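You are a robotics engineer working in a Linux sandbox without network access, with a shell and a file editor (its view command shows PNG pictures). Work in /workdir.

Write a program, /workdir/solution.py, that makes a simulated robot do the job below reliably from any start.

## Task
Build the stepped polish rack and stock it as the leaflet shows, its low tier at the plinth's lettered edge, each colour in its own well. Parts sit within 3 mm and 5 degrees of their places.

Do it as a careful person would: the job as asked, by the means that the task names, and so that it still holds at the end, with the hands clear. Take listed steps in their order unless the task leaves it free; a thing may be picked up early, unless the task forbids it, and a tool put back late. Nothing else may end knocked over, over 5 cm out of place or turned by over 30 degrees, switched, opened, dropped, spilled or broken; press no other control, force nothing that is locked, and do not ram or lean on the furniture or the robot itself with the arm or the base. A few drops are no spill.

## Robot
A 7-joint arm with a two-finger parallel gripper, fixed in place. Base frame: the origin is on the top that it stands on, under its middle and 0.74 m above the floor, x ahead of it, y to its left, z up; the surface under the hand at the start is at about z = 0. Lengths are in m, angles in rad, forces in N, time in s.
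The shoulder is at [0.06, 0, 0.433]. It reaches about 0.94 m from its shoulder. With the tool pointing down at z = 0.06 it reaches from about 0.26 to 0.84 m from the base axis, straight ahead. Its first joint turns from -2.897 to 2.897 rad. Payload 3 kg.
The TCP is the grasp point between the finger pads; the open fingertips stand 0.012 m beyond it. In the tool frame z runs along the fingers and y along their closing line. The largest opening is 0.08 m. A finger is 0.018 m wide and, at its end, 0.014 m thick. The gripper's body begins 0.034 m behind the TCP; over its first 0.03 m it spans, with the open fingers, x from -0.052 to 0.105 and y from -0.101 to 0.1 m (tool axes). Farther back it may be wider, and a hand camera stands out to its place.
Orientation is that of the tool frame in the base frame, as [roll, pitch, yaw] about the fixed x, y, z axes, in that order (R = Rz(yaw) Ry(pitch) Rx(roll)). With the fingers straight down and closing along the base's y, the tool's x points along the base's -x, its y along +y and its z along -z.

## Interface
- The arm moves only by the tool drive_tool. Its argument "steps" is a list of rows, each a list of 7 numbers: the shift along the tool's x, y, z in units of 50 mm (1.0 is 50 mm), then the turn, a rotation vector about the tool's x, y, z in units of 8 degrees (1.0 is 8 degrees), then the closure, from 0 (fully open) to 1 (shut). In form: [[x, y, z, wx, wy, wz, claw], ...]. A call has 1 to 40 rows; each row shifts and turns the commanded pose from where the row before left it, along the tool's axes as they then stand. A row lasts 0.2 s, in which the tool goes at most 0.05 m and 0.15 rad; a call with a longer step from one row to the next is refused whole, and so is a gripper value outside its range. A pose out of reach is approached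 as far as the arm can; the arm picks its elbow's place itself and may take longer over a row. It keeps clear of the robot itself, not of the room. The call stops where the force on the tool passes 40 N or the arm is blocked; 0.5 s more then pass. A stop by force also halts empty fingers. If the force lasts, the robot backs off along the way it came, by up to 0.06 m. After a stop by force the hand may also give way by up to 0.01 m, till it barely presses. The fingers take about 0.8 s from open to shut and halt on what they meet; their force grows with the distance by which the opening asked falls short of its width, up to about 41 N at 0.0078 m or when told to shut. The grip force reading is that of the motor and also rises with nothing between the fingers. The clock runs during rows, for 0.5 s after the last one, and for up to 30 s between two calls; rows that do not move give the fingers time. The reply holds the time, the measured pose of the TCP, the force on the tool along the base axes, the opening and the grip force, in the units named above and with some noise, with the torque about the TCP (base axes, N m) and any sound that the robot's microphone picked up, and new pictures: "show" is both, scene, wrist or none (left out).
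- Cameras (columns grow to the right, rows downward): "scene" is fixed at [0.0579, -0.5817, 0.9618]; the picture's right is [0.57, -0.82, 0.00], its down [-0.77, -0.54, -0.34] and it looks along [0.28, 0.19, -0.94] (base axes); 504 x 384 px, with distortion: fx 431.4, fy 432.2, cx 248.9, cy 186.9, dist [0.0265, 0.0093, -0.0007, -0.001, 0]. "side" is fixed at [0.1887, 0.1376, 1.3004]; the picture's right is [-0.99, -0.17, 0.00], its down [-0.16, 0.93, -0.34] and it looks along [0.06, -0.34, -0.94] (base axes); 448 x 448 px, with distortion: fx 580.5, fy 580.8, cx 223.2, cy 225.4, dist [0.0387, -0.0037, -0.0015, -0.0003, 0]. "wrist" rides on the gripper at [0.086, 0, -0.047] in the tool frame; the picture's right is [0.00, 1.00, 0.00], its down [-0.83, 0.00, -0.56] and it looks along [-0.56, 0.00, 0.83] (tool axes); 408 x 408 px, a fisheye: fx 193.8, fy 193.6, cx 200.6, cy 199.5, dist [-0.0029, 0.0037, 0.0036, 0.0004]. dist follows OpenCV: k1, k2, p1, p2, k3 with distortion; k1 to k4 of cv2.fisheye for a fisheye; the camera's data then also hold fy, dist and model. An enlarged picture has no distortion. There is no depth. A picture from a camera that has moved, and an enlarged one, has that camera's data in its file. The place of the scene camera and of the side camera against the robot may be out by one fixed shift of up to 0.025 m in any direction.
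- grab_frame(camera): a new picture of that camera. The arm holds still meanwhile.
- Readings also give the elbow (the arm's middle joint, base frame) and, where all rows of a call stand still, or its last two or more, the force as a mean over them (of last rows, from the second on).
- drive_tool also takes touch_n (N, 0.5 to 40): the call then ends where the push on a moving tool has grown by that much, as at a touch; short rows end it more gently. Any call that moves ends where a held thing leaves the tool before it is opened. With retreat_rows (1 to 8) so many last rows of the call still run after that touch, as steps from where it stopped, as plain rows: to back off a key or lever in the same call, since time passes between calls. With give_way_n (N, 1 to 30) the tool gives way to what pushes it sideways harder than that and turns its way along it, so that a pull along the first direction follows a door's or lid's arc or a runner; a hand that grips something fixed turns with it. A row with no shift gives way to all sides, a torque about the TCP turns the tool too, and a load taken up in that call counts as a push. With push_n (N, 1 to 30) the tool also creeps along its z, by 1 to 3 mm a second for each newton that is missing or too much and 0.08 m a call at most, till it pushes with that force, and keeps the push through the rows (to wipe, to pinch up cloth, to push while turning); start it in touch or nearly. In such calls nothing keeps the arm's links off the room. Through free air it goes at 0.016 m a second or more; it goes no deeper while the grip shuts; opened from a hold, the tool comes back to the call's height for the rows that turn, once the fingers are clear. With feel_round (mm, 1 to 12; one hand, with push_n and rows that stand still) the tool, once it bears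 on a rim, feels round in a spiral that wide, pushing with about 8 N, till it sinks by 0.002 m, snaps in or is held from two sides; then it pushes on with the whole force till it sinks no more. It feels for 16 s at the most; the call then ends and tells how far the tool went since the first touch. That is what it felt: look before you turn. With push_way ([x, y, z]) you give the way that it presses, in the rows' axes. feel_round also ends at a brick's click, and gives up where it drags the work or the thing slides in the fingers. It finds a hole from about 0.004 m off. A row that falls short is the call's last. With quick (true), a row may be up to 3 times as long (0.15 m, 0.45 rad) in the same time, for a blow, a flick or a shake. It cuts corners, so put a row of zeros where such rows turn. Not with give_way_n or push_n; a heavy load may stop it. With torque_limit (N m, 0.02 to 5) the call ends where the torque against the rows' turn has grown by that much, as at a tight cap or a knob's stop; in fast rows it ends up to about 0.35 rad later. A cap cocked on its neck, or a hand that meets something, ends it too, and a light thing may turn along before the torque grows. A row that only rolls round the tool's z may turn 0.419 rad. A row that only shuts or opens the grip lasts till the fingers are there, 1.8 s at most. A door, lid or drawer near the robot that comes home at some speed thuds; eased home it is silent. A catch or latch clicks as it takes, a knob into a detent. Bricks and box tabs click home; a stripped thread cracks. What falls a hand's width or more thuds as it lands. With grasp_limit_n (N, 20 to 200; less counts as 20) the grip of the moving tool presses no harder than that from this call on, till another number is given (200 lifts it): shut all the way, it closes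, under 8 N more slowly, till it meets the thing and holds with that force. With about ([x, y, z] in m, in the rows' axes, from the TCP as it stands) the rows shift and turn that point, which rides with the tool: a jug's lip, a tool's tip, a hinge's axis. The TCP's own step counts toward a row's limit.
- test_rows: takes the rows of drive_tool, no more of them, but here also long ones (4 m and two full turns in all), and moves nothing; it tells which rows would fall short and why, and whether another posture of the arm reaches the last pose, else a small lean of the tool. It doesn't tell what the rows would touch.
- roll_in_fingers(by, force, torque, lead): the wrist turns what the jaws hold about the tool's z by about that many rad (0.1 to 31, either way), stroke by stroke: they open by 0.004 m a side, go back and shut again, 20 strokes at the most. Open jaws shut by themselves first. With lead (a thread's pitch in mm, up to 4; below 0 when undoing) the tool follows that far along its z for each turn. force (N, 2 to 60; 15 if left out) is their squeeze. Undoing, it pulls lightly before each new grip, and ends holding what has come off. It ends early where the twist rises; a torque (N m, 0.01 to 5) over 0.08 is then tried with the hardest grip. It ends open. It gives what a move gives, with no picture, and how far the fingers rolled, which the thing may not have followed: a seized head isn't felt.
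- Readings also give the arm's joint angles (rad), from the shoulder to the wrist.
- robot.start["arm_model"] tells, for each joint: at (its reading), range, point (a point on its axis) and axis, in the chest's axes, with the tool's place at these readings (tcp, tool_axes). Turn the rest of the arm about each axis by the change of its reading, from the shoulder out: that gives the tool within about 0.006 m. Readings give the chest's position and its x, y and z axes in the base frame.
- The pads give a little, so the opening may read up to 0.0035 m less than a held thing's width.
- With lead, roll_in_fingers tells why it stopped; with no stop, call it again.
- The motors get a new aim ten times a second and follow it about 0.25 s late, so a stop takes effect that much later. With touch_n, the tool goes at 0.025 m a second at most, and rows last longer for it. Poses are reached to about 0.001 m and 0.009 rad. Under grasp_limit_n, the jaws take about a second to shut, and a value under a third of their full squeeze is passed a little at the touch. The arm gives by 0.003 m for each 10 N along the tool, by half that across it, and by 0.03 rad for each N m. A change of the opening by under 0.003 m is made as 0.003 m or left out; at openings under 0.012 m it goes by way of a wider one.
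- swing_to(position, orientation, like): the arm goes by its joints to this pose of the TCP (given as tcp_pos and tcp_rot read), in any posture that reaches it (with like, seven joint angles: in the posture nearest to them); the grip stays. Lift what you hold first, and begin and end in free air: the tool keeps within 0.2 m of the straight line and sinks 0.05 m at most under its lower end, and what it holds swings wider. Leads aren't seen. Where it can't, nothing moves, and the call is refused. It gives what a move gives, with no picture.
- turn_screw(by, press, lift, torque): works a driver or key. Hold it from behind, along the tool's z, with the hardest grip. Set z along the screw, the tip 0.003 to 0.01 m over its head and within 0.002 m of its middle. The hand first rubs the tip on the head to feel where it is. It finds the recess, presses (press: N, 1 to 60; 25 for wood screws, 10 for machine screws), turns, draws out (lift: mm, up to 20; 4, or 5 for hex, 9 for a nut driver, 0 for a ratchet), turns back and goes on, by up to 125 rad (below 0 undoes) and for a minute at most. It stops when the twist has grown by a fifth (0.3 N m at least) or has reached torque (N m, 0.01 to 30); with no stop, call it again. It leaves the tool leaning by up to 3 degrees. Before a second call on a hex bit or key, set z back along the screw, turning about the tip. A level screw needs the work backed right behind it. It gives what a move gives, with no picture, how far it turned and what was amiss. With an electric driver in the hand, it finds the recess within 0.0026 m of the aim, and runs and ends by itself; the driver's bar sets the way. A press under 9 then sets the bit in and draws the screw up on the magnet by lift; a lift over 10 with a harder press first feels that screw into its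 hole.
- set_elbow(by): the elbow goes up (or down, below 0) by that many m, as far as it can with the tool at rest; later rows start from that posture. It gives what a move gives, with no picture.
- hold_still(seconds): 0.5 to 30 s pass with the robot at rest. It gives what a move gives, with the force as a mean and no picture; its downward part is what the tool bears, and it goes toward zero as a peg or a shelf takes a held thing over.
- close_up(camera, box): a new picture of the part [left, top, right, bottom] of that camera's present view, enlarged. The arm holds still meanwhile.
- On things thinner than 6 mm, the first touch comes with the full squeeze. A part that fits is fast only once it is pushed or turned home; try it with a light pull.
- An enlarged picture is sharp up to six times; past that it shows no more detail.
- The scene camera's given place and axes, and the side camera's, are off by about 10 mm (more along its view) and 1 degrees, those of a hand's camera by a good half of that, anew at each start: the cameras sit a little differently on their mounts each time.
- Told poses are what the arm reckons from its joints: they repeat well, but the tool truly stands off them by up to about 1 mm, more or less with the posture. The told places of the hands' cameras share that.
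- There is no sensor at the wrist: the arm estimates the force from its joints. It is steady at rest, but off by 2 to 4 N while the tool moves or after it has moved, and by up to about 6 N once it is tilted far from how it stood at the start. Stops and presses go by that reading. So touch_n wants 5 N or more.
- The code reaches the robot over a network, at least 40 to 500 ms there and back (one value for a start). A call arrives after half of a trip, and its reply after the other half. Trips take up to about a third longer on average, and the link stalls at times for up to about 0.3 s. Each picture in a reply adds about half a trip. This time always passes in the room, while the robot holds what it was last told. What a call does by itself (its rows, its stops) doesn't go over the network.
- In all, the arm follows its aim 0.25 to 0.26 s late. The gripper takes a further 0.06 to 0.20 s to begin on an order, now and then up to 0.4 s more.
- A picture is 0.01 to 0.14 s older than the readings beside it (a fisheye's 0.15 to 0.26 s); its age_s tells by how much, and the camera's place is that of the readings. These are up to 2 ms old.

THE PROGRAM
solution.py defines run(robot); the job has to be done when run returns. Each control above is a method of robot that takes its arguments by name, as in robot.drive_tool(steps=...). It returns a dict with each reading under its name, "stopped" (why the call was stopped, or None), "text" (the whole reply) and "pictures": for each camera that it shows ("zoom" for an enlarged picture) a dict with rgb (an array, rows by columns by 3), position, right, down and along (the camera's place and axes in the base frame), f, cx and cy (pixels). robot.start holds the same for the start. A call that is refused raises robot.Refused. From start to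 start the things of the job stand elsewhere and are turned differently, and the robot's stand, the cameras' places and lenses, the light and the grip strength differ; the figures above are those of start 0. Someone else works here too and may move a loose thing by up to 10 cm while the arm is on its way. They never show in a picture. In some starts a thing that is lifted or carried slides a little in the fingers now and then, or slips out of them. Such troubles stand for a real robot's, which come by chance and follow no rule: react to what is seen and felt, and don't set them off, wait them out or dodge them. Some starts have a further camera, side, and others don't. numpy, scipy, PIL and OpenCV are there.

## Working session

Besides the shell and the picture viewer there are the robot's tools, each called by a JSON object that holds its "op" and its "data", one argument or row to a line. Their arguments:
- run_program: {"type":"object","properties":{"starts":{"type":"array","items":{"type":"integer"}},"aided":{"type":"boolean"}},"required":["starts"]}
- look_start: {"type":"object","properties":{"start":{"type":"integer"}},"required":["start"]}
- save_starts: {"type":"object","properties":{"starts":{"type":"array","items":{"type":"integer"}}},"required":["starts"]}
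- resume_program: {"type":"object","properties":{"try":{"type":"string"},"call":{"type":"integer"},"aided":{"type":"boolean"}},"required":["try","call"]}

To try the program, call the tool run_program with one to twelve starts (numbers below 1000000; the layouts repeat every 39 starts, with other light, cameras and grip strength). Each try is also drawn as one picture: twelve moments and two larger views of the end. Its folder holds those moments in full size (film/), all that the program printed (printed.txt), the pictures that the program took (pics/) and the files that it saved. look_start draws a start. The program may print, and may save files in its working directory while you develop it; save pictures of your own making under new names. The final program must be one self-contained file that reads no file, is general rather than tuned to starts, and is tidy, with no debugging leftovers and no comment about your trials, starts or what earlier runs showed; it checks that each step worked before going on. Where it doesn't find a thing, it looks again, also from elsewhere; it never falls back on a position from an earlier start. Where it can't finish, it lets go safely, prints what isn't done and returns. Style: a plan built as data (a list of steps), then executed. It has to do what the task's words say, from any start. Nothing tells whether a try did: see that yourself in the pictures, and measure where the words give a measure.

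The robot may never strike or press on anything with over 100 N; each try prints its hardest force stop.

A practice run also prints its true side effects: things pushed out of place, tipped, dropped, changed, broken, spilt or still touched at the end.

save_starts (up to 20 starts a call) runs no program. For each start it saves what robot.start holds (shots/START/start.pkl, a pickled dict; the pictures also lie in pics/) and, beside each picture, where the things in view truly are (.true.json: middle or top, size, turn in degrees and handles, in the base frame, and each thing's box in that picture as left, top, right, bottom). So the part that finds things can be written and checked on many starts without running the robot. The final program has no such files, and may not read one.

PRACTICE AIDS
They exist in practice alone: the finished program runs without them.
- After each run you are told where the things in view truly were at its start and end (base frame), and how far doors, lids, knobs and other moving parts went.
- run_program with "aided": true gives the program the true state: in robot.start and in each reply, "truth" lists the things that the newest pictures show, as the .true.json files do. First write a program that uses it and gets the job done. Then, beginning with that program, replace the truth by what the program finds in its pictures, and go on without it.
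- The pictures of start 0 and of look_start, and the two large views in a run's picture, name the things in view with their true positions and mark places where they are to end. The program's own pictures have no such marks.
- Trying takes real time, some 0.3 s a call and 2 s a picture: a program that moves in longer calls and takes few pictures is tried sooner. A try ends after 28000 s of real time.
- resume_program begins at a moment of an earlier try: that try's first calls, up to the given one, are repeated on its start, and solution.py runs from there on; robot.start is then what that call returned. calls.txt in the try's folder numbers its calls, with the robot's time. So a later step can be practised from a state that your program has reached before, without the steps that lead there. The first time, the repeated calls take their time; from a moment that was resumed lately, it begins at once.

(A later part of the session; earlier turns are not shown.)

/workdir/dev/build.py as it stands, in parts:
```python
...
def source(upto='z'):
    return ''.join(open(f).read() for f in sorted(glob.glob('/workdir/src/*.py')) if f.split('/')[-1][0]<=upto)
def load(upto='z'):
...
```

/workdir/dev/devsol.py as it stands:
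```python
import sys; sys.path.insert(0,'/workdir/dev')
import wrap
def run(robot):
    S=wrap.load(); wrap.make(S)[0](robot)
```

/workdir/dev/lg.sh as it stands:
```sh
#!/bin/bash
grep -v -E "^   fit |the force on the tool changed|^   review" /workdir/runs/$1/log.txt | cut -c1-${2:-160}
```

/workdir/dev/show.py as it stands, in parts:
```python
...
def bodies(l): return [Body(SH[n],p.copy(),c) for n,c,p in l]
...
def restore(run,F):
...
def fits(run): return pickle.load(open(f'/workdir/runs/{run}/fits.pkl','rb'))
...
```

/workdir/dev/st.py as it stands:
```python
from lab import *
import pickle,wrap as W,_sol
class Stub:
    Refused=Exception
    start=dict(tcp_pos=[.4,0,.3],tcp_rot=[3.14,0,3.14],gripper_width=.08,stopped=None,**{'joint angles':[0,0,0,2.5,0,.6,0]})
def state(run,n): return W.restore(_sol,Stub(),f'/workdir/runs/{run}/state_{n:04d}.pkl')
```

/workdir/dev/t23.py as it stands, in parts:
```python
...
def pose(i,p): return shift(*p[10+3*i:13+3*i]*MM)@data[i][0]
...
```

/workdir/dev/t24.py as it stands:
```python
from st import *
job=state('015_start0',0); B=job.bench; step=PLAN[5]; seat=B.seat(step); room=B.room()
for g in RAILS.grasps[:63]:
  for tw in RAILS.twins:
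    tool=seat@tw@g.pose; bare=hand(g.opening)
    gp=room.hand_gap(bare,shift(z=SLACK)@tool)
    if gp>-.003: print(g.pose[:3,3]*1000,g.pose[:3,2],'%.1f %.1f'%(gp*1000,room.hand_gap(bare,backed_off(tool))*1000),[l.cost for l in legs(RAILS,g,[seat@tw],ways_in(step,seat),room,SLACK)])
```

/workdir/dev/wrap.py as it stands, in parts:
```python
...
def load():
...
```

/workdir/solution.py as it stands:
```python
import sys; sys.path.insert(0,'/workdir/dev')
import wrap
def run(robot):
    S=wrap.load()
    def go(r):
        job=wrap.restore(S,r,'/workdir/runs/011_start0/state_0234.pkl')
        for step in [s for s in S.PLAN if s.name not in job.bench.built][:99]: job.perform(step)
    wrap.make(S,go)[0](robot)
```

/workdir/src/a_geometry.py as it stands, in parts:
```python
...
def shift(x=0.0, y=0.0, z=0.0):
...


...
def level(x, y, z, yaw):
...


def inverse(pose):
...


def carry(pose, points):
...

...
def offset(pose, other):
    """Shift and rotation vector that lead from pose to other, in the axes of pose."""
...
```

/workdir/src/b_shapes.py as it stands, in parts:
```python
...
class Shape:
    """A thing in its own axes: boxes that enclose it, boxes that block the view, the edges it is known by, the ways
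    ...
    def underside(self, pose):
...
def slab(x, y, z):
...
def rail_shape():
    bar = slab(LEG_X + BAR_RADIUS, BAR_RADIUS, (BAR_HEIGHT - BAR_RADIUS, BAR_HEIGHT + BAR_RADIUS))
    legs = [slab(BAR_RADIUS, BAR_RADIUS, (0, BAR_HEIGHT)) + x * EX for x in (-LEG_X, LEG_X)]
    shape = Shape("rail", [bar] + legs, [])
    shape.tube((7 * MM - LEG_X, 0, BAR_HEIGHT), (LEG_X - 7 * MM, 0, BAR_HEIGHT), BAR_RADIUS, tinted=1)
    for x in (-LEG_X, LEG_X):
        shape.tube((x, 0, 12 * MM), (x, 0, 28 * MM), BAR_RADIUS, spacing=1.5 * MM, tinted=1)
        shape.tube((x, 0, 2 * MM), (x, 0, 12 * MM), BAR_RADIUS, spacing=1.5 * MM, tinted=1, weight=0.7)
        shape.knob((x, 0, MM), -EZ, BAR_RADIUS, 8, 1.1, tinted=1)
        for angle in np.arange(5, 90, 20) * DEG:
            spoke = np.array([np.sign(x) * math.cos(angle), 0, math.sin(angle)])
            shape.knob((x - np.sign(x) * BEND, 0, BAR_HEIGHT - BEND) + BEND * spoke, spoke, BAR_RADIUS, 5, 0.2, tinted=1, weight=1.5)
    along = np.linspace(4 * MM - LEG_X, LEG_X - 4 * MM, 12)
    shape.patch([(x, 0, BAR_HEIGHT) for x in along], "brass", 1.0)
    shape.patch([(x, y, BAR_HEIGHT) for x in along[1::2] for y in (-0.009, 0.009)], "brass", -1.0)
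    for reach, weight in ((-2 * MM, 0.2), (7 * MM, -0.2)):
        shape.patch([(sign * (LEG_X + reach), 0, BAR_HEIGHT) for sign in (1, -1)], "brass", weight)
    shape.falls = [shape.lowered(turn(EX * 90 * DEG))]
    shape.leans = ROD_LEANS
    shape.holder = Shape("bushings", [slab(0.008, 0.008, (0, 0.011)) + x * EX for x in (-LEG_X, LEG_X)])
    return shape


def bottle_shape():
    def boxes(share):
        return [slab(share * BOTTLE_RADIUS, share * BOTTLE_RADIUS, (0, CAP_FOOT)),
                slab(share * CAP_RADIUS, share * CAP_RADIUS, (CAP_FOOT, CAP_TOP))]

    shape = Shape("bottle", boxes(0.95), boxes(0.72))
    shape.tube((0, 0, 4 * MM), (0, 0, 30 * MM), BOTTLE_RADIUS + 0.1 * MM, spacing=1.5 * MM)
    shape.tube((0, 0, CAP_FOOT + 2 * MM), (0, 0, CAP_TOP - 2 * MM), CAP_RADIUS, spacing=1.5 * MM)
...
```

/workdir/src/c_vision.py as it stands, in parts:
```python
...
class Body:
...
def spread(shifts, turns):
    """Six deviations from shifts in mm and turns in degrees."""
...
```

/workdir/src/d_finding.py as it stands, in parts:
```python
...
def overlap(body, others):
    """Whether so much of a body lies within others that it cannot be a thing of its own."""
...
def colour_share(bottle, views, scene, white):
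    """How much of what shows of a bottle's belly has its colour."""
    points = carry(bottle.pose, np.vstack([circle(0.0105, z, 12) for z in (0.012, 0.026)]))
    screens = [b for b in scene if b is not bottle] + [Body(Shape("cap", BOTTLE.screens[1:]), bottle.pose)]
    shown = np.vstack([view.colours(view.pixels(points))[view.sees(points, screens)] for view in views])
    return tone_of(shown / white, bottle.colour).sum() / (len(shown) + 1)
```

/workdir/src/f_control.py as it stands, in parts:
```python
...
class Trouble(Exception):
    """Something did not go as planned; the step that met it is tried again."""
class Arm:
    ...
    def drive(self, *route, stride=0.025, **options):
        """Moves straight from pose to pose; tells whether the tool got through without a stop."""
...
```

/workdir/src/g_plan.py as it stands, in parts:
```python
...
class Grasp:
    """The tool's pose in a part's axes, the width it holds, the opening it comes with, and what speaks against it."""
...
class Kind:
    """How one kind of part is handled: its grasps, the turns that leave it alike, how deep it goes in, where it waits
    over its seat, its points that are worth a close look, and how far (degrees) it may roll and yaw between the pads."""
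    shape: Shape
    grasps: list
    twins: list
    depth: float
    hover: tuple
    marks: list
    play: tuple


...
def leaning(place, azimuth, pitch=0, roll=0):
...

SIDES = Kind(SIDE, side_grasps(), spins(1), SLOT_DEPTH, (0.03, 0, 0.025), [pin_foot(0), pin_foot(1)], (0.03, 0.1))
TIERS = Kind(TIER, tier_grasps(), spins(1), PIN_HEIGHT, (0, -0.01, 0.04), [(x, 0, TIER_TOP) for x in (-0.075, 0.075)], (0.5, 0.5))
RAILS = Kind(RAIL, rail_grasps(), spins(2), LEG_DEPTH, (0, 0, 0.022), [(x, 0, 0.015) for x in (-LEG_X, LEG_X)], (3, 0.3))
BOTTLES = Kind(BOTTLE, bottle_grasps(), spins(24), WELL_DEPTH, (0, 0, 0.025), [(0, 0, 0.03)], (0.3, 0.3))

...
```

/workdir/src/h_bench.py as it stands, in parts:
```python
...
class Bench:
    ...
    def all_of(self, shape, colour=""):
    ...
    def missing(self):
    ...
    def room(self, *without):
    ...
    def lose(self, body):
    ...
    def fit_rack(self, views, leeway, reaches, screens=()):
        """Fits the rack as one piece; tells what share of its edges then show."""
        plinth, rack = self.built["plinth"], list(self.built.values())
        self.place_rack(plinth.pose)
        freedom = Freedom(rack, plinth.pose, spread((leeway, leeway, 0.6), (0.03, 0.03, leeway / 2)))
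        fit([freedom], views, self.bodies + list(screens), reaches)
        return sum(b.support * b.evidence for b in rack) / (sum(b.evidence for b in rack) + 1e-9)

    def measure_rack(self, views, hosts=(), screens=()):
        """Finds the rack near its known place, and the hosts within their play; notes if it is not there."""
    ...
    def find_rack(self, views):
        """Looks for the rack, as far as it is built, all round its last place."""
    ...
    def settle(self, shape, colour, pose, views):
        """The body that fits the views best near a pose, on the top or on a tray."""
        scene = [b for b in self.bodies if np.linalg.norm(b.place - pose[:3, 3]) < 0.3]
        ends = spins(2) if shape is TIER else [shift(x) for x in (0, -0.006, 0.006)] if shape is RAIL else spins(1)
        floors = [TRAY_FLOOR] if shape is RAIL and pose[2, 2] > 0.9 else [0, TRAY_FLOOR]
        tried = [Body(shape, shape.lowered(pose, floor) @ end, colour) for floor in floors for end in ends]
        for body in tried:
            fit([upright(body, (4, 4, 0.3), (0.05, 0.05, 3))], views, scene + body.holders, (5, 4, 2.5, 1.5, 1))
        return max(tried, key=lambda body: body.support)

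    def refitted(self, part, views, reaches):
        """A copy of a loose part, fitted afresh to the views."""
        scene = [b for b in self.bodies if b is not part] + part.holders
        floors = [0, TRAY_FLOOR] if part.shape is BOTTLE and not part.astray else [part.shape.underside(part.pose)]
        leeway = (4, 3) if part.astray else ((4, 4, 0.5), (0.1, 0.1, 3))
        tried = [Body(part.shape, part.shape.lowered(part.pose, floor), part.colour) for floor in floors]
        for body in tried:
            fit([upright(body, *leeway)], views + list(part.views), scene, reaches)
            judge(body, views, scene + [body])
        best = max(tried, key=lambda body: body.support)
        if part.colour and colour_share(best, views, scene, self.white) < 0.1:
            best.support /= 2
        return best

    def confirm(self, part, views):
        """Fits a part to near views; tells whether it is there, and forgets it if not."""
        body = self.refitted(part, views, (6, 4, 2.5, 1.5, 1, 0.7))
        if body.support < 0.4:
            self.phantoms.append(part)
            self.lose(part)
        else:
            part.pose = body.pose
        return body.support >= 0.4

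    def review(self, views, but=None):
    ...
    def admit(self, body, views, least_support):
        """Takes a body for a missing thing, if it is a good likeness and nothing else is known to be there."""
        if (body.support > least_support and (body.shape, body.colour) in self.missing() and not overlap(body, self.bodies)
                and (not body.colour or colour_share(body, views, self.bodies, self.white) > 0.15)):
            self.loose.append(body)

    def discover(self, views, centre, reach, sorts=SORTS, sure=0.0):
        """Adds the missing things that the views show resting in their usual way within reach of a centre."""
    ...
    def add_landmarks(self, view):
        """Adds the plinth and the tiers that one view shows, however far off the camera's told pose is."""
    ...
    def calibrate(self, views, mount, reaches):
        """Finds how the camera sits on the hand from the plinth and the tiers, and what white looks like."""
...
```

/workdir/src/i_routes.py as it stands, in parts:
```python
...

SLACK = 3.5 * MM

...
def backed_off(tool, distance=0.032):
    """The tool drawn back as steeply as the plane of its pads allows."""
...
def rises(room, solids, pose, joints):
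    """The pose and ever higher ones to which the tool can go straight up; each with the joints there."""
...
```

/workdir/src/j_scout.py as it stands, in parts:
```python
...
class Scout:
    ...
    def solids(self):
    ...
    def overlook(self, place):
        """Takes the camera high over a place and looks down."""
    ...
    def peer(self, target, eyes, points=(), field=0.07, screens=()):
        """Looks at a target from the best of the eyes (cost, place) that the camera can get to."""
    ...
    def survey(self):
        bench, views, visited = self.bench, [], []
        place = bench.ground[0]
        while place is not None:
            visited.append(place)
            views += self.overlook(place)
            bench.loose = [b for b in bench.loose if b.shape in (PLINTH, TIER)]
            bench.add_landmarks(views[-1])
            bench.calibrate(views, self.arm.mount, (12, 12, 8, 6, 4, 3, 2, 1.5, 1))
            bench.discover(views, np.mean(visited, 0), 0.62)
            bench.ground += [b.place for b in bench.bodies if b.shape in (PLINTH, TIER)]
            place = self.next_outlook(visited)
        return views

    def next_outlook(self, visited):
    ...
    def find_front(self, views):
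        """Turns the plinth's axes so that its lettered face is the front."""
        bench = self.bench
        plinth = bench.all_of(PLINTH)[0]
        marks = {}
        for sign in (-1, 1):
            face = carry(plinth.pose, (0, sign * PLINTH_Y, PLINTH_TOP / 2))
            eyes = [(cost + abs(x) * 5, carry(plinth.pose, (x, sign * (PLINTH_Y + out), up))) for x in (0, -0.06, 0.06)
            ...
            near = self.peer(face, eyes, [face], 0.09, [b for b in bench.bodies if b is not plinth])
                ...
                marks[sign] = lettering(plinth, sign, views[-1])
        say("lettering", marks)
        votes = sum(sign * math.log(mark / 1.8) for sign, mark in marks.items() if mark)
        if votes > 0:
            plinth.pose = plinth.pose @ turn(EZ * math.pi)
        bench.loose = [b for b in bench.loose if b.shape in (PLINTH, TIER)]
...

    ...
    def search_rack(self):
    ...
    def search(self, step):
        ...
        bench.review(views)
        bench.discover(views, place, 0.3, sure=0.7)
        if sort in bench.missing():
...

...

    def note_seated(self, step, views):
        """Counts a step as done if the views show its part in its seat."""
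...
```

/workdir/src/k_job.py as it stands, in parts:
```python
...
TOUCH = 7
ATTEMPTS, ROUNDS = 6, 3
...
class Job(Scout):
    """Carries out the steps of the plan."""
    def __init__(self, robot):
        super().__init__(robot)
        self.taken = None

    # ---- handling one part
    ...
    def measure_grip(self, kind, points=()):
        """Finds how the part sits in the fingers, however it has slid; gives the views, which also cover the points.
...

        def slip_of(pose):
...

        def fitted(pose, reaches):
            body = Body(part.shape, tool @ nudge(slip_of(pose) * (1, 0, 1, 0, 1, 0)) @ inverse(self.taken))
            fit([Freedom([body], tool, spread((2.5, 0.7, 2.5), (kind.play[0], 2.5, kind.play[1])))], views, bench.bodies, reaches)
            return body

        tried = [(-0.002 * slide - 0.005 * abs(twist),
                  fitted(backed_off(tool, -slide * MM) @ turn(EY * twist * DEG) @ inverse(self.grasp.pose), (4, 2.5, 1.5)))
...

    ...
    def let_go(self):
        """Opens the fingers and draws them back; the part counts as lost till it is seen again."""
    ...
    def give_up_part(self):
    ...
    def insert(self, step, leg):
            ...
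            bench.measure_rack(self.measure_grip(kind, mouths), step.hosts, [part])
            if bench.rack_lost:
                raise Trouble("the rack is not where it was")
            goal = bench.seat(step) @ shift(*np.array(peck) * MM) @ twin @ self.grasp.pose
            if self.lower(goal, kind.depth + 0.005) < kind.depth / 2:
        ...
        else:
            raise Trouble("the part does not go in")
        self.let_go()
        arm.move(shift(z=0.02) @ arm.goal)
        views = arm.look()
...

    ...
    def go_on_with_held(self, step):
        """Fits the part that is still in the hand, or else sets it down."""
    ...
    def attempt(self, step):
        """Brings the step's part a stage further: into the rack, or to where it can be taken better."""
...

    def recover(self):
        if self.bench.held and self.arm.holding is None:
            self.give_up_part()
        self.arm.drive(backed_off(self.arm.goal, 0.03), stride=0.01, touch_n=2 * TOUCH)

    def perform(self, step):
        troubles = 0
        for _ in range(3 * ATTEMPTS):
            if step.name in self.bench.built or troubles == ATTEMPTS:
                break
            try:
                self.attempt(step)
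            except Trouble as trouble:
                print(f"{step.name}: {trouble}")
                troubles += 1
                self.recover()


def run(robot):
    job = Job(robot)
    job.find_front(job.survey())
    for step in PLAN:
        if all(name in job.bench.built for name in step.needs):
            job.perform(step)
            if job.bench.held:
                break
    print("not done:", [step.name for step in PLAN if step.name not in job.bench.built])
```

```bash
cd /workdir && cat > dev/ed.py <<'E'
def sub(path,old,new,count=1):
    path='/workdir/src/'+path+'.py'; s=open(path).read()
    assert s.count(old)>=1,('missing',path,old[:60]); assert count!=1 or s.count(old)==1,('many',old[:60])
    open(path,'w').write(s.replace(old,new))
E
cd dev && python3 - <<'E'
from ed import sub
sub('b_shapes','''    shape = Shape("rail", [bar] + legs, [])
''','''    core = 0.9 * BAR_RADIUS
    cores = [slab(LEG_X - BEND, core, (BAR_HEIGHT - core, BAR_HEIGHT + core))]
    cores += [slab(core, core, (3 * MM, BAR_HEIGHT - BEND)) + x * EX for x in (-LEG_X, LEG_X)]
    shape = Shape("rail", [bar] + legs, cores)
''')
sub('b_shapes','''    def boxes(share):
        return [slab(share * BOTTLE_RADIUS, share * BOTTLE_RADIUS, (0, CAP_FOOT)),
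                slab(share * CAP_RADIUS, share * CAP_RADIUS, (CAP_FOOT, CAP_TOP))]

    shape = Shape("bottle", boxes(0.95), boxes(0.72))
''','''    def boxes(x, y, shoulder):
        return [slab(x * BOTTLE_RADIUS, y * BOTTLE_RADIUS, (0, shoulder)), slab(x * CAP_RADIUS, y * CAP_RADIUS, (CAP_FOOT, CAP_TOP))]

    cores = [core for x, y in ((0.72, 0.72), (0.94, 0.4), (0.4, 0.94)) for core in boxes(x, y, 0.032)]
    shape = Shape("bottle", boxes(0.95, 0.95, CAP_FOOT), cores)
''')
sub('d_finding','BOTTLE.screens[1:]','BOTTLE.screens[1::2]')
sub('i_routes','SLACK = 3.5 * MM','SLACK = 4.5 * MM')
sub('g_plan','''over its seat, its points that are worth a close look, and how far (degrees) it may roll and yaw between the pads."""''','''over its seat, its points that are worth a close look, and how far (degrees) it tends to turn between the pads."""''')
sub('g_plan','(0.03, 0.1))','(0.03, 2.5, 0.1))')
sub('g_plan','(0.5, 0.5))','(0.5, 2.5, 0.5))')
sub('g_plan','(3, 0.3))','(3, 2.5, 0.3))')
sub('g_plan','(0.3, 0.3))','(0.3, 0.6, 0.3))')
sub('k_job','spread((2.5, 0.7, 2.5), (kind.play[0], 2.5, kind.play[1]))','spread((kind.play[1], 0.7, 2.5), kind.play)')
sub('k_job','-0.002 * slide - 0.005 * abs(twist)','-0.002 * slide - 0.0125 * abs(twist) / kind.play[1]')
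sub('h_bench','''        plinth, rack = self.built["plinth"], list(self.built.values())
''','''        plinth, rack = self.built["plinth"], [b for b in self.built.values() if b.shape in (PLINTH, SIDE, TIER)]
''')
sub('h_bench','''        fit([freedom], views, self.bodies + list(screens), reaches)
''','''        fit([freedom], views, self.bodies + list(screens), reaches)
        for name, body in self.built.items():
            body.pose = plinth.pose @ shift(*HOMES[name])
''')
sub('h_bench','''        best = max(tried, key=lambda body: body.support)
        if part.colour and colour_share(best, views, scene, self.white) < 0.1:
            best.support /= 2
        return best
''','''        return max(tried, key=lambda body: body.support)
''')
sub('h_bench','''        if body.support < 0.4:
            self.phantoms.append(part)
            self.lose(part)
        else:
            part.pose = body.pose
        return body.support >= 0.4
''','''        others = [b for b in self.bodies if b is not part]
        there = body.support > 0.4 and (not part.colour or colour_share(body, views, others, self.white) > 0.1)
        say("   confirm", (body.place - part.place) * 1000, "%.2f" % body.support, part.colour and "%.2f" % colour_share(body, views, others, self.white))
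        if there:
            part.pose = body.pose
        else:
            self.phantoms.append(part)
            self.lose(part)
        return there
''')
sub('h_bench','''        if (body.support > least_support and (body.shape, body.colour) in self.missing() and not overlap(body, self.bodies)
''','''        disproved = sum(b.shape is body.shape and np.linalg.norm(b.place - body.place) < 0.008 for b in self.phantoms) > 1
        if (body.support > least_support and (body.shape, body.colour) in self.missing() and not disproved and not overlap(body, self.bodies)
''')
sub('j_scout','sure=0.7','sure=0.6')
sub('j_scout','''            views += self.overlook(place)
            bench.loose = [b for b in bench.loose if b.shape in (PLINTH, TIER)]
            bench.add_landmarks(views[-1])
            bench.calibrate(views, self.arm.mount, (12, 12, 8, 6, 4, 3, 2, 1.5, 1))
            bench.discover(views, np.mean(visited, 0), 0.62)
            bench.ground += [b.place for b in bench.bodies if b.shape in (PLINTH, TIER)]
            place = self.next_outlook(visited)
        return views
''','''            for view in self.overlook(place):
                views.append(view)
                bench.loose = [b for b in bench.loose if b.shape in (PLINTH, TIER)]
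                bench.add_landmarks(view)
                bench.calibrate(views, self.arm.mount, (12, 12, 8, 6, 4, 3, 2, 1.5, 1))
                bench.discover(views, np.mean(visited, 0), 0.62)
                bench.ground += [b.place for b in bench.bodies if b.shape in (PLINTH, TIER)]
            place = self.next_outlook(visited)
        if not bench.all_of(PLINTH):
            raise Trouble("the plinth is not to be seen")
        return views
''')
sub('j_scout','''        if votes > 0:
''','''        if abs(votes) < 0.2 or plinth.support < 0.5:
            bench.loose = []
            raise Trouble("the plinth's lettering cannot be made out")
        if votes > 0:
''')
sub('j_scout','''        say("lettering", marks)''','''        say("lettering", marks, plinth.support, "missing", [(s.name, c) for s, c in bench.missing()])''')
sub('j_scout','''    def note_seated(self''','''    def inspect(self):
        """Looks the rack over from its front, and strikes off the rails and bottles that are not in their seats."""
        bench, views = self.bench, []
        rack = bench.built["plinth"].pose
        for x in (-0.05, 0.05):
            eyes = [(cost, carry(rack, (x, y, z))) for cost, y, z in ((0, -0.13, 0.27), (0.5, -0.09, 0.29), (1.5, -0.03, 0.31), (3, 0.05, 0.33))]
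            views += self.peer(carry(rack, (0, 0, 0.1)), eyes, [carry(rack, (x, 0, 0.11))], 0.15)
        bench.find_rack(views)
        for step in PLAN:
            if step.kind in (RAILS, BOTTLES) and step.name in bench.built and not self.note_seated(step, views):
                bench.lose(bench.built[step.name])

    def note_seated(self''')
sub('k_job','''        else:
            raise Trouble("the part does not go in")
''','''        else:
            self.grasp.rough = True
            raise Trouble("the part does not go in")
''')
sub('k_job','''        if bench.rack_lost:
            self.search_rack()
''','''        if not bench.built:
            self.find_front(self.survey())
        if bench.rack_lost:
            self.search_rack()
''')
s=open('/workdir/src/k_job.py').read()
s=s[:s.index('    def recover(self)')]+'''    def recover(self):
        """Takes the hand back from where it met trouble, and notes a part that it has lost."""
        try:
            self.arm.drive(backed_off(self.arm.goal, 0.03), stride=0.01, touch_n=2 * TOUCH)
        except Trouble as trouble:
            print(trouble)
        if self.bench.held and self.arm.holding is None:
            self.give_up_part()

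    def persist(self, name, action, done):
        """Repeats an action till its aim is reached or it has met too much trouble."""
        troubles = 0
        for _ in range(3 * ATTEMPTS):
            if done() or troubles == ATTEMPTS:
                break
            try:
                action()
            except Trouble as trouble:
                print(f"{name}: {trouble}")
                troubles += 1
                self.recover()

    def empty_hand(self):
        """Sets a held part down on a resting place, or else lowers it till it touches and lets go."""
        arm = self.arm
        self.grasp.rough = True
        try:
            self.go_on_with_held(self.step)
        except Trouble:
            if arm.holding is None:
                raise
            arm.drive(shift(z=-self.solids().underside(arm.goal)) @ arm.goal, stride=0.005, touch_n=TOUCH)
            self.let_go()

    def perform(self, step):
        self.step = step
        self.persist(step.name, lambda: self.attempt(step), lambda: step.name in self.bench.built)
        self.persist(step.name, self.empty_hand, lambda: not self.bench.held)

    def withdraw(self):
        """Lifts the hand well clear of everything."""
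        arm = self.arm
        arm.drive(rises(self.bench.room(), self.solids(), arm.goal, arm.joints)[:4][-1][0])

    def left_to_do(self):
        return [step for step in PLAN if step.name not in self.bench.built]


def run(robot):
    job = Job(robot)
    for _ in range(ROUNDS):
        for step in job.left_to_do():
            if all(name in job.bench.built for name in step.needs):
                job.perform(step)
        if not job.left_to_do():
            looks = []
            job.persist("last look", lambda: looks.append(job.inspect()), lambda: looks)
        if not job.left_to_do():
            break
    job.withdraw()
    print("Not done: " + ", ".join(step.name for step in job.left_to_do()) if job.left_to_do() else "The rack is built and stocked.")
'''
s=s.replace("self.taken = None\n","self.step = self.taken = None\n")
open('/workdir/src/k_job.py','w').write(s)
E
cat > t25.py <<'E'
import os; os.environ['FIRST']='225'
from show import *
import st,_sol
run='015_start0'
F=fits(run)
for f in F:
    n=f['views'][-1][0]
    if f['who']=='fitted' and f['after'][0][0]=='bottle' and n in (72,96,121,145,152,217,241,270,309,332):
        V=restore(run,f); job=st.Job(st.Stub()); B=job.bench; sc=bodies(f['scene'])
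        B.loose=sc; tool=V[0].tool; B.held=Body(BOTTLE,level(*(tool[:3,3]-EZ*.057),0),'red')
        g=leaning((0,0,.057),0); job.grasp=Grasp(g,.015,.025,0); job.taken=g
        job.arm.look=lambda:V[:1]; job.arm.zoom=lambda *a:V[1:]
        job.measure_grip(BOTTLES); print(n,offset(g,job.grasp.pose)*1000,'%.2f'%B.held.support,'foot',(B.held.pose[:3,3]-(tool@inverse(g))[:3,3])*1000)
E
python3 t25.py; python3 t24.py | head -3
```

```text
72 [ 0.07 -0.    0.7   1.51  5.23  0.28] 0.92 foot [-0.37  0.08  0.69]
96 [-0.    0.    0.36 -0.94  6.76  0.46] 0.91 foot [-0.37  0.12  0.36]
121 [ 0.05 -0.   -0.04 -2.89  2.88  0.43] 0.92 foot [-0.19  0.2  -0.04]
145 [ 0.03  0.    0.48 -0.79  1.69  0.03] 0.85 foot [ 0.12 -0.07  0.47]
152 [ 0.25  0.    0.37 -0.8  -3.63 -0.08] 0.81 foot [ 0.05 -0.06  0.36]
217 [-1.02 -0.    0.4   0.16  4.87  0.03] 0.78 foot [-0.73  0.14  0.39]
241 [ -0.68  -0.67   0.07  11.6  -11.22   0.58] 0.57 foot [-1.07  1.54  0.09]
270 [-1.1  -0.    0.24  5.58  8.19  1.12] 0.93 foot [-0.57  0.43  0.23]
309 [-0.35 -0.    0.72  2.34  4.98  0.39] 0.89 foot [-0.14 -0.05  0.72]
332 [-0.54 -0.    0.42  0.91  3.91 -0.56] 0.86 foot [-0.11 -0.31  0.42]
[-45.    0.   38.5] [ 0. -0. -1.] -2.0 21.3 []
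[-45.    0.   38.5] [ 0. -0. -1.] -2.0 21.3 []
[-45.   0.  42.] [ 0. -0. -1.] 1.5 21.3 [2.6986233758687965]
```

```bash
cd /workdir/dev && python3 - <<'E'
from ed import sub
sub('k_job','''        aside = slip_of(body.pose)[1] * (body.support > 0.7)
        arm.mount.pose = shift(x=-aside) @ arm.mount.pose
''','''        aside = slip_of(body.pose)[1]
        arm.mount.pose = shift(x=-aside * (body.support > 0.7)) @ arm.mount.pose
''')
E
cp devsol.py ../solution.py; python3 -c "import build; build.load()"
```

```text
(no output)
```

{"op": "run_program", "data": {
  "starts": [6,10,29]
}}

```text
start 6: the program ran to its end; ended at 1228 s after 297 calls; force stops 0; side effects: none; picture: runs/016_start6/film.png
truly, at the start (base frame, m): rack plinth middle [0.305, -0.004, 0.01], turned -94.0 degrees; stepped side middle [0.39, 0.255, 0.066], turned 175.0 degrees; stepped side middle [0.44, 0.25, 0.066], turned 175.0 degrees; rack tier middle [0.189, 0.273, 0.016], turned -95.0 degrees; guard rail middle [0.382, -0.272, 0.026], turned -88.0 degrees; gel polish middle [0.124, -0.25, 0.034], turned -135.0 degrees; gel polish middle [0.347, -0.329, 0.042], turned -39.0 degrees; gel polish middle [0.258, -0.228, 0.042], turned -160.0 degrees; rack tier middle [0.263, 0.266, 0.016], turned -95.0 degrees; guard rail middle [0.417, -0.271, 0.026], turned -88.0 degrees; gel polish middle [0.27, -0.342, 0.042], turned -88.0 degrees; gel polish middle [0.194, -0.25, 0.042], turned -134.0 degrees; gel polish middle [0.326, -0.274, 0.042], turned -88.0 degrees; rack tier middle [0.337, 0.26, 0.016], turned -95.0 degrees; guard rail middle [0.452, -0.269, 0.026], turned -88.0 degrees; gel polish middle [0.255, -0.303, 0.042], turned 92.0 degrees
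truly, at the end (base frame, m): rack plinth middle [0.305, -0.004, 0.01], turned -94.0 degrees; stepped side middle [0.39, 0.255, 0.066], turned 175.0 degrees; stepped side middle [0.44, 0.25, 0.066], turned 175.0 degrees; rack tier middle [0.189, 0.273, 0.016], turned -95.0 degrees; guard rail middle [0.382, -0.272, 0.026], turned -88.0 degrees; gel polish middle [0.124, -0.25, 0.034], turned -135.0 degrees; gel polish middle [0.347, -0.329, 0.042], turned -39.0 degrees; gel polish middle [0.258, -0.228, 0.042], turned -160.0 degrees; rack tier middle [0.263, 0.266, 0.016], turned -95.0 degrees; guard rail middle [0.417, -0.271, 0.026], turned -88.0 degrees; gel polish middle [0.27, -0.342, 0.042], turned -88.0 degrees; gel polish middle [0.194, -0.25, 0.042], turned -134.0 degrees; gel polish middle [0.326, -0.274, 0.042], turned -88.0 degrees; rack tier middle [0.337, 0.26, 0.016], turned -95.0 degrees; guard rail middle [0.452, -0.269, 0.026], turned -88.0 degrees; gel polish middle [0.255, -0.303, 0.042], turned 92.0 degrees
left side: the arm refused to swing (it found no way there; nothing moved)
left side: the arm refused to swing (it found no way there; nothing moved)
left side: the arm refused to swing (it found no way there; nothing moved)
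left side: the arm refused to swing (it found no way there; nothing moved)
left side: the arm refused to swing (it found no way there; nothing moved)
left side: the arm refused to swing (it found no way there; nothing moved)
left side: the arm refused to swing (it found no way there; nothing moved)
left side: the arm refused to swing (it found no way there; nothing moved)
left side: the arm refused to swing (it found no way there; nothing moved)
left side: the arm refused to swing (it found no way there; nothing moved)
left side: the arm refused to swing (it found no way there; nothing moved)
left side: the arm refused to swing (it found no way there; nothing moved)
left side: the arm refused to swing (it found no way there; nothing moved)
left side: the arm refused to swing (it found no way there; nothing moved)
left side: the arm refused to swing (it found no way there; nothing moved)
left side: the arm refused to swing (it found no way there; nothing moved)
left side: the arm refused to swing (it found no way there; nothing moved)
left side: the arm refused to swing (it found no way there; nothing moved)
Not done: left side, right side, low tier, middle tier, top tier, rail of the low tier, rail of the middle tier, rail of the top tier, red bottle, orange bottle, yellow bottle, green bottle, teal bottle, blue bottle, purple bottle, pink bottle, black bottle

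start 10: the program ran to its end; ended at 918 s after 588 calls; force stops 13, the hardest at 45 N; side effects: none; picture: runs/016_start10/film.png
truly, at the start (base frame, m): rack plinth middle [0.248, 0.222, 0.01], turned -48.0 degrees; stepped side middle [0.11, 0.458, 0.066], turned -137.0 degrees; stepped side middle [0.147, 0.492, 0.066], turned -137.0 degrees; rack tier middle [-0.038, 0.321, 0.016], turned -47.0 degrees; guard rail middle [0.456, 0.066, 0.026], turned -41.0 degrees; gel polish middle [0.342, -0.064, 0.042], turned -41.0 degrees; gel polish middle [0.468, -0.021, 0.042], turned -41.0 degrees; gel polish middle [0.354, -0.01, 0.042], turned 150.0 degrees; rack tier middle [0.016, 0.371, 0.016], turned -47.0 degrees; guard rail middle [0.479, 0.092, 0.026], turned -41.0 degrees; gel polish middle [0.429, -0.064, 0.042], turned -41.0 degrees; gel polish middle [0.281, -0.129, 0.034], turned 125.0 degrees; gel polish middle [0.418, 0.023, 0.042], turned -41.0 degrees; rack tier middle [0.07, 0.421, 0.016], turned -47.0 degrees; guard rail middle [0.502, 0.118, 0.026], turned -41.0 degrees; gel polish middle [0.391, -0.035, 0.042], turned -129.0 degrees
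truly, at the end (base frame, m): rack plinth middle [0.248, 0.222, 0.01], turned -48.0 degrees; stepped side middle [0.192, 0.286, 0.065], turned -48.0 degrees; stepped side middle [0.305, 0.159, 0.065], turned -48.0 degrees; rack tier middle [0.248, 0.222, 0.084], turned -48.0 degrees; guard rail middle [0.198, 0.178, 0.063], turned 132.0 degrees; gel polish middle [0.183, 0.227, 0.079], turned 18.0 degrees; gel polish middle [0.215, 0.192, 0.079], turned 14.0 degrees; gel polish middle [0.246, 0.157, 0.079], turned 11.0 degrees; rack tier middle [0.286, 0.255, 0.118], turned -48.0 degrees; guard rail middle [0.236, 0.211, 0.098], turned 132.0 degrees; gel polish middle [0.219, 0.26, 0.114], turned 3.0 degrees; gel polish middle [0.251, 0.225, 0.114], turned -164.0 degrees; gel polish middle [0.283, 0.19, 0.114], turned -1.0 degrees; rack tier middle [0.211, 0.189, 0.049], turned -48.0 degrees; guard rail middle [0.274, 0.244, 0.133], turned -48.0 degrees; gel polish middle [0.257, 0.293, 0.149], turned -118.0 degrees
rail of the low tier: the part does not sit right
pink bottle: the hand was held up (stopped in row 2: the force on the tool passed its limit at 40 N (the readings are from after the stop); the commanded pose is now the measured one)
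pink bottle: the hand was held up (stopped in row 2: the force on the tool passed its limit at 40 N (the readings are from after the stop); the commanded pose is now the measured one)
pink bottle: the hand was held up (stopped in row 2: the force on the tool passed its limit at 42 N (the readings are from after the stop); the commanded pose is now the measured one)
pink bottle: the hand was held up (stopped in row 2: the force on the tool passed its limit at 40 N (the readings are from after the stop); the commanded pose is now the measured one)
pink bottle: the hand was held up (stopped in row 2: the force on the tool passed its limit at 40 N (the readings are from after the stop); the commanded pose is now the measured one)
pink bottle: the hand was held up (stopped in row 2: the force on the tool passed its limit at 40 N (the readings are from after the stop); the commanded pose is now the measured one)
pink bottle: the hand was held up (stopped in row 2: the force on the tool passed its limit at 40 N (the readings are from after the stop); the commanded pose is now the measured one)
pink bottle: the hand was held up (stopped in row 2: the force on the tool passed its limit at 40 N (the readings are from after the stop); the commanded pose is now the measured one)
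pink bottle: the hand was held up (stopped in row 2: the force on the tool passed its limit at 40 N (the readings are from after the stop); the commanded pose is now the measured one)
pink bottle: the hand was held up (stopped in row 2: the force on the tool passed its limit at 40 N (the readings are from after the stop); the commanded pose is now the measured one)
pink bottle: the hand was held up (stopped in row 2: the force on the tool passed its limit at 40 N (the readings are from after the stop); the commanded pose is now the measured one)
pink bottle: the hand was held up (stopped in row 2: the force on the tool passed its limit at 45 N (the readings are from after the stop); the commanded pose is now the measured one)
Not done: pink bottle

start 29: the program ran to its end; ended at 2680 s after 1227 calls; force stops 0; side effects: none; picture: runs/016_start29/film.png
truly, at the start (base frame, m): rack plinth middle [0.355, -0.131, 0.01], turned 20.0 degrees; stepped side middle [0.393, 0.155, 0.066], turned -179.0 degrees; stepped side middle [0.443, 0.156, 0.066], turned -179.0 degrees; rack tier middle [0.191, 0.151, 0.016], turned -89.0 degrees; guard rail middle [0.38, -0.38, 0.026], turned -90.0 degrees; gel polish middle [0.107, -0.373, 0.034], turned -155.0 degrees; gel polish middle [0.323, -0.446, 0.042], turned -90.0 degrees; gel polish middle [0.246, -0.318, 0.042], turned -162.0 degrees; rack tier middle [0.265, 0.152, 0.016], turned -89.0 degrees; guard rail middle [0.415, -0.38, 0.026], turned -90.0 degrees; gel polish middle [0.258, -0.471, 0.042], turned -32.0 degrees; gel polish middle [0.11, -0.286, 0.014], turned 70.0 degrees; gel polish middle [0.323, -0.38, 0.042], turned -90.0 degrees; rack tier middle [0.339, 0.154, 0.016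], turned -89.0 degrees; guard rail middle [0.45, -0.38, 0.026], turned -90.0 degrees; gel polish middle [0.265, -0.38, 0.042], turned -90.0 degrees
truly, at the end (base frame, m): rack plinth middle [0.355, -0.131, 0.01], turned 20.0 degrees; stepped side middle [0.275, -0.16, 0.065], turned 20.0 degrees; stepped side middle [0.435, -0.102, 0.065], turned 20.0 degrees; rack tier middle [0.338, -0.083, 0.119], turned 20.0 degrees; guard rail middle [0.377, -0.192, 0.063], turned 20.0 degrees; gel polish middle [0.327, -0.19, 0.079], turned 63.0 degrees; gel polish middle [0.37, -0.173, 0.079], turned -41.0 degrees; gel polish middle [0.414, -0.158, 0.079], turned -109.0 degrees; rack tier middle [0.355, -0.131, 0.084], turned 20.0 degrees; guard rail middle [0.36, -0.146, 0.098], turned -160.0 degrees; gel polish middle [0.31, -0.143, 0.114], turned 44.0 degrees; gel polish middle [0.354, -0.128, 0.114], turned 47.0 degrees; gel polish middle [0.397, -0.112, 0.114], turned -9.0 degrees; rack tier middle [0.372, -0.177, 0.049], turned 20.0 degrees; guard rail middle [0.33, -0.112, 0.058], turned -144.0 degrees; gel polish middle [0.292, -0.096, 0.149], turned -88.0 degrees
rail of the top tier: the part does not go in
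rail of the top tier: the part is not to be seen
rail of the top tier: the part is not to be seen
rail of the top tier: the part is not to be seen
rail of the top tier: the part is not to be seen
rail of the top tier: the part is not to be seen
rail of the top tier: the part is not to be seen
rail of the top tier: the part is not to be seen
rail of the top tier: the part is not to be seen
rail of the top tier: the part is not to be seen
rail of the top tier: the part is not to be seen
rail of the top tier: the part is not to be seen
rail of the top tier: the part is not to be seen
Not done: rail of the top tier
```

```bash
cd /workdir; ls runs | tail -3
```

```text
016_start10
016_start29
016_start6
```

```bash
cd /workdir; tail -qn1 runs/016_*/log.txt; stat -c '%y %n' runs/016_*/program.py runs/016_*/log.txt; dev/lg.sh 016_start6 260 | head -30
```

```text
real 1741 s, clock 918, calls 586
real 6036 s, clock 2680, calls 1224
real 2127 s, clock 1228, calls 243
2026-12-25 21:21:04.196612994 +0000 runs/016_start10/program.py
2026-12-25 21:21:03.418244561 +0000 runs/016_start29/program.py
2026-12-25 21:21:00.201903162 +0000 runs/016_start6/program.py
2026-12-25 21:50:05.428007366 +0000 runs/016_start10/log.txt
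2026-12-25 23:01:39.792164322 +0000 runs/016_start29/log.txt
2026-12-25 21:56:26.980218237 +0000 runs/016_start6/log.txt
STEP left side #0 t=0
   #11 swing_to REFUSED it found no way there; nothing moved from [-0.686, -0.201, 0.213, 2.988, 0.737, 0.565, -0.946] to [0.538, 0.116, 0.121, 3.012, 2.32, -0.02, -1.313]
   #12 swing_to REFUSED it found no way there; nothing moved from [-0.115, -0.044, 0.216, 3.0, 1.543, 0.269, -1.136] to [0.538, 0.116, 0.121, 3.012, 2.32, -0.02, -1.313]
   #13 swing ended off by [-0.19  0.    0.18 -0.    0.02 -0.01 -0.02]
   #13 swing_to REFUSED it found no way there; nothing moved from [0.026, 0.038, 0.349, 3.002, 1.948, 0.119, -1.244] to [0.538, 0.116, 0.121, 3.012, 2.32, -0.02, -1.313]
PRINT left side: the arm refused to swing (it found no way there; nothing moved)
STEP left side #14 t=67
   #25 swing_to REFUSED it found no way there; nothing moved from [-0.66, -0.201, 0.185, 2.99, 0.728, 0.565, -0.937] to [0.542, 0.116, 0.117, 3.013, 2.321, -0.019, -1.314]
   #26 swing_to REFUSED it found no way there; nothing moved from [-0.108, -0.045, 0.195, 3.004, 1.527, 0.281, -1.131] to [0.542, 0.116, 0.117, 3.013, 2.321, -0.019, -1.314]
   #27 swing ended off by [-0.18  0.    0.18 -0.    0.01 -0.01 -0.  ]
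   #27 swing_to REFUSED it found no way there; nothing moved from [0.042, 0.037, 0.339, 3.007, 1.934, 0.119, -1.223] to [0.542, 0.116, 0.117, 3.013, 2.321, -0.019, -1.314]
PRINT left side: the arm refused to swing (it found no way there; nothing moved)
STEP left side #28 t=135
   #37 swing_to REFUSED it found no way there; nothing moved from [-0.846, -0.192, -0.028, 2.552, -0.005, 1.127, 0.003] to [0.765, 0.261, -0.165, 2.943, 2.514, 0.072, -1.56]
   #38 swing ended off by [-0.33  0.    0.33 -0.   -0.01 -0.01  0.01]
   #38 swing_to REFUSED it found no way there; nothing moved from [-0.368, 0.037, 0.229, 2.747, 1.241, 0.593, -0.771] to [0.765, 0.261, -0.165, 2.943, 2.514, 0.072, -1.56]
   #39 swing_to REFUSED it found no way there; nothing moved from [0.194, 0.15, 0.037, 2.845, 1.887, 0.332, -1.178] to [0.765, 0.261, -0.165, 2.943, 2.514, 0.072, -1.56]
PRINT left side: the arm refused to swing (it found no way there; nothing moved)
STEP left side #40 t=204
   #51 swing_to REFUSED it found no way there; nothing moved from [-0.661, -0.202, 0.185, 2.99, 0.728, 0.565, -0.935] to [0.542, 0.116, 0.118, 3.013, 2.321, -0.019, -1.314]
   #52 swing_to REFUSED it found no way there; nothing moved from [-0.112, -0.045, 0.202, 3.004, 1.517, 0.278, -1.115] to [0.542, 0.116, 0.118, 3.013, 2.321, -0.019, -1.314]
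   #53 swing ended off by [-0.18  0.    0.18 -0.    0.02 -0.01 -0.02]
   #53 swing_to REFUSED it found no way there; nothing moved from [0.031, 0.038, 0.337, 3.005, 1.934, 0.124, -1.239] to [0.542, 0.116, 0.118, 3.013, 2.321, -0.019, -1.314]
PRINT left side: the arm refused to swing (it found no way there; nothing moved)
STEP left side #54 t=275
   #63 swing_to REFUSED it found no way there; nothing moved from [-0.859, -0.222, 0.007, 2.583, -0.002, 1.127, -0.002] to [0.765, 0.261, -0.163, 2.942, 2.516, 0.071, -1.56]
   #64 swing ended off by [-0.32 -0.    0.32  0.   -0.01 -0.01  0.01]
   #64 swing_to REFUSED it found no way there; nothing moved from [-0.363, 0.019, 0.237, 2.763, 1.244, 0.593, -0.77] to [0.765, 0.261, -0.163, 2.942, 2.516, 0.071, -1.56]
   #65 swing_to REFUSED it found no way there; nothing moved from [0.195, 0.141, 0.044, 2.85, 1.881, 0.332, -1.166] to [0.765, 0.261, -0.163, 2.942, 2.516, 0.071, -1.56]
PRINT left side: the arm refused to swing (it found no way there; nothing moved)
```

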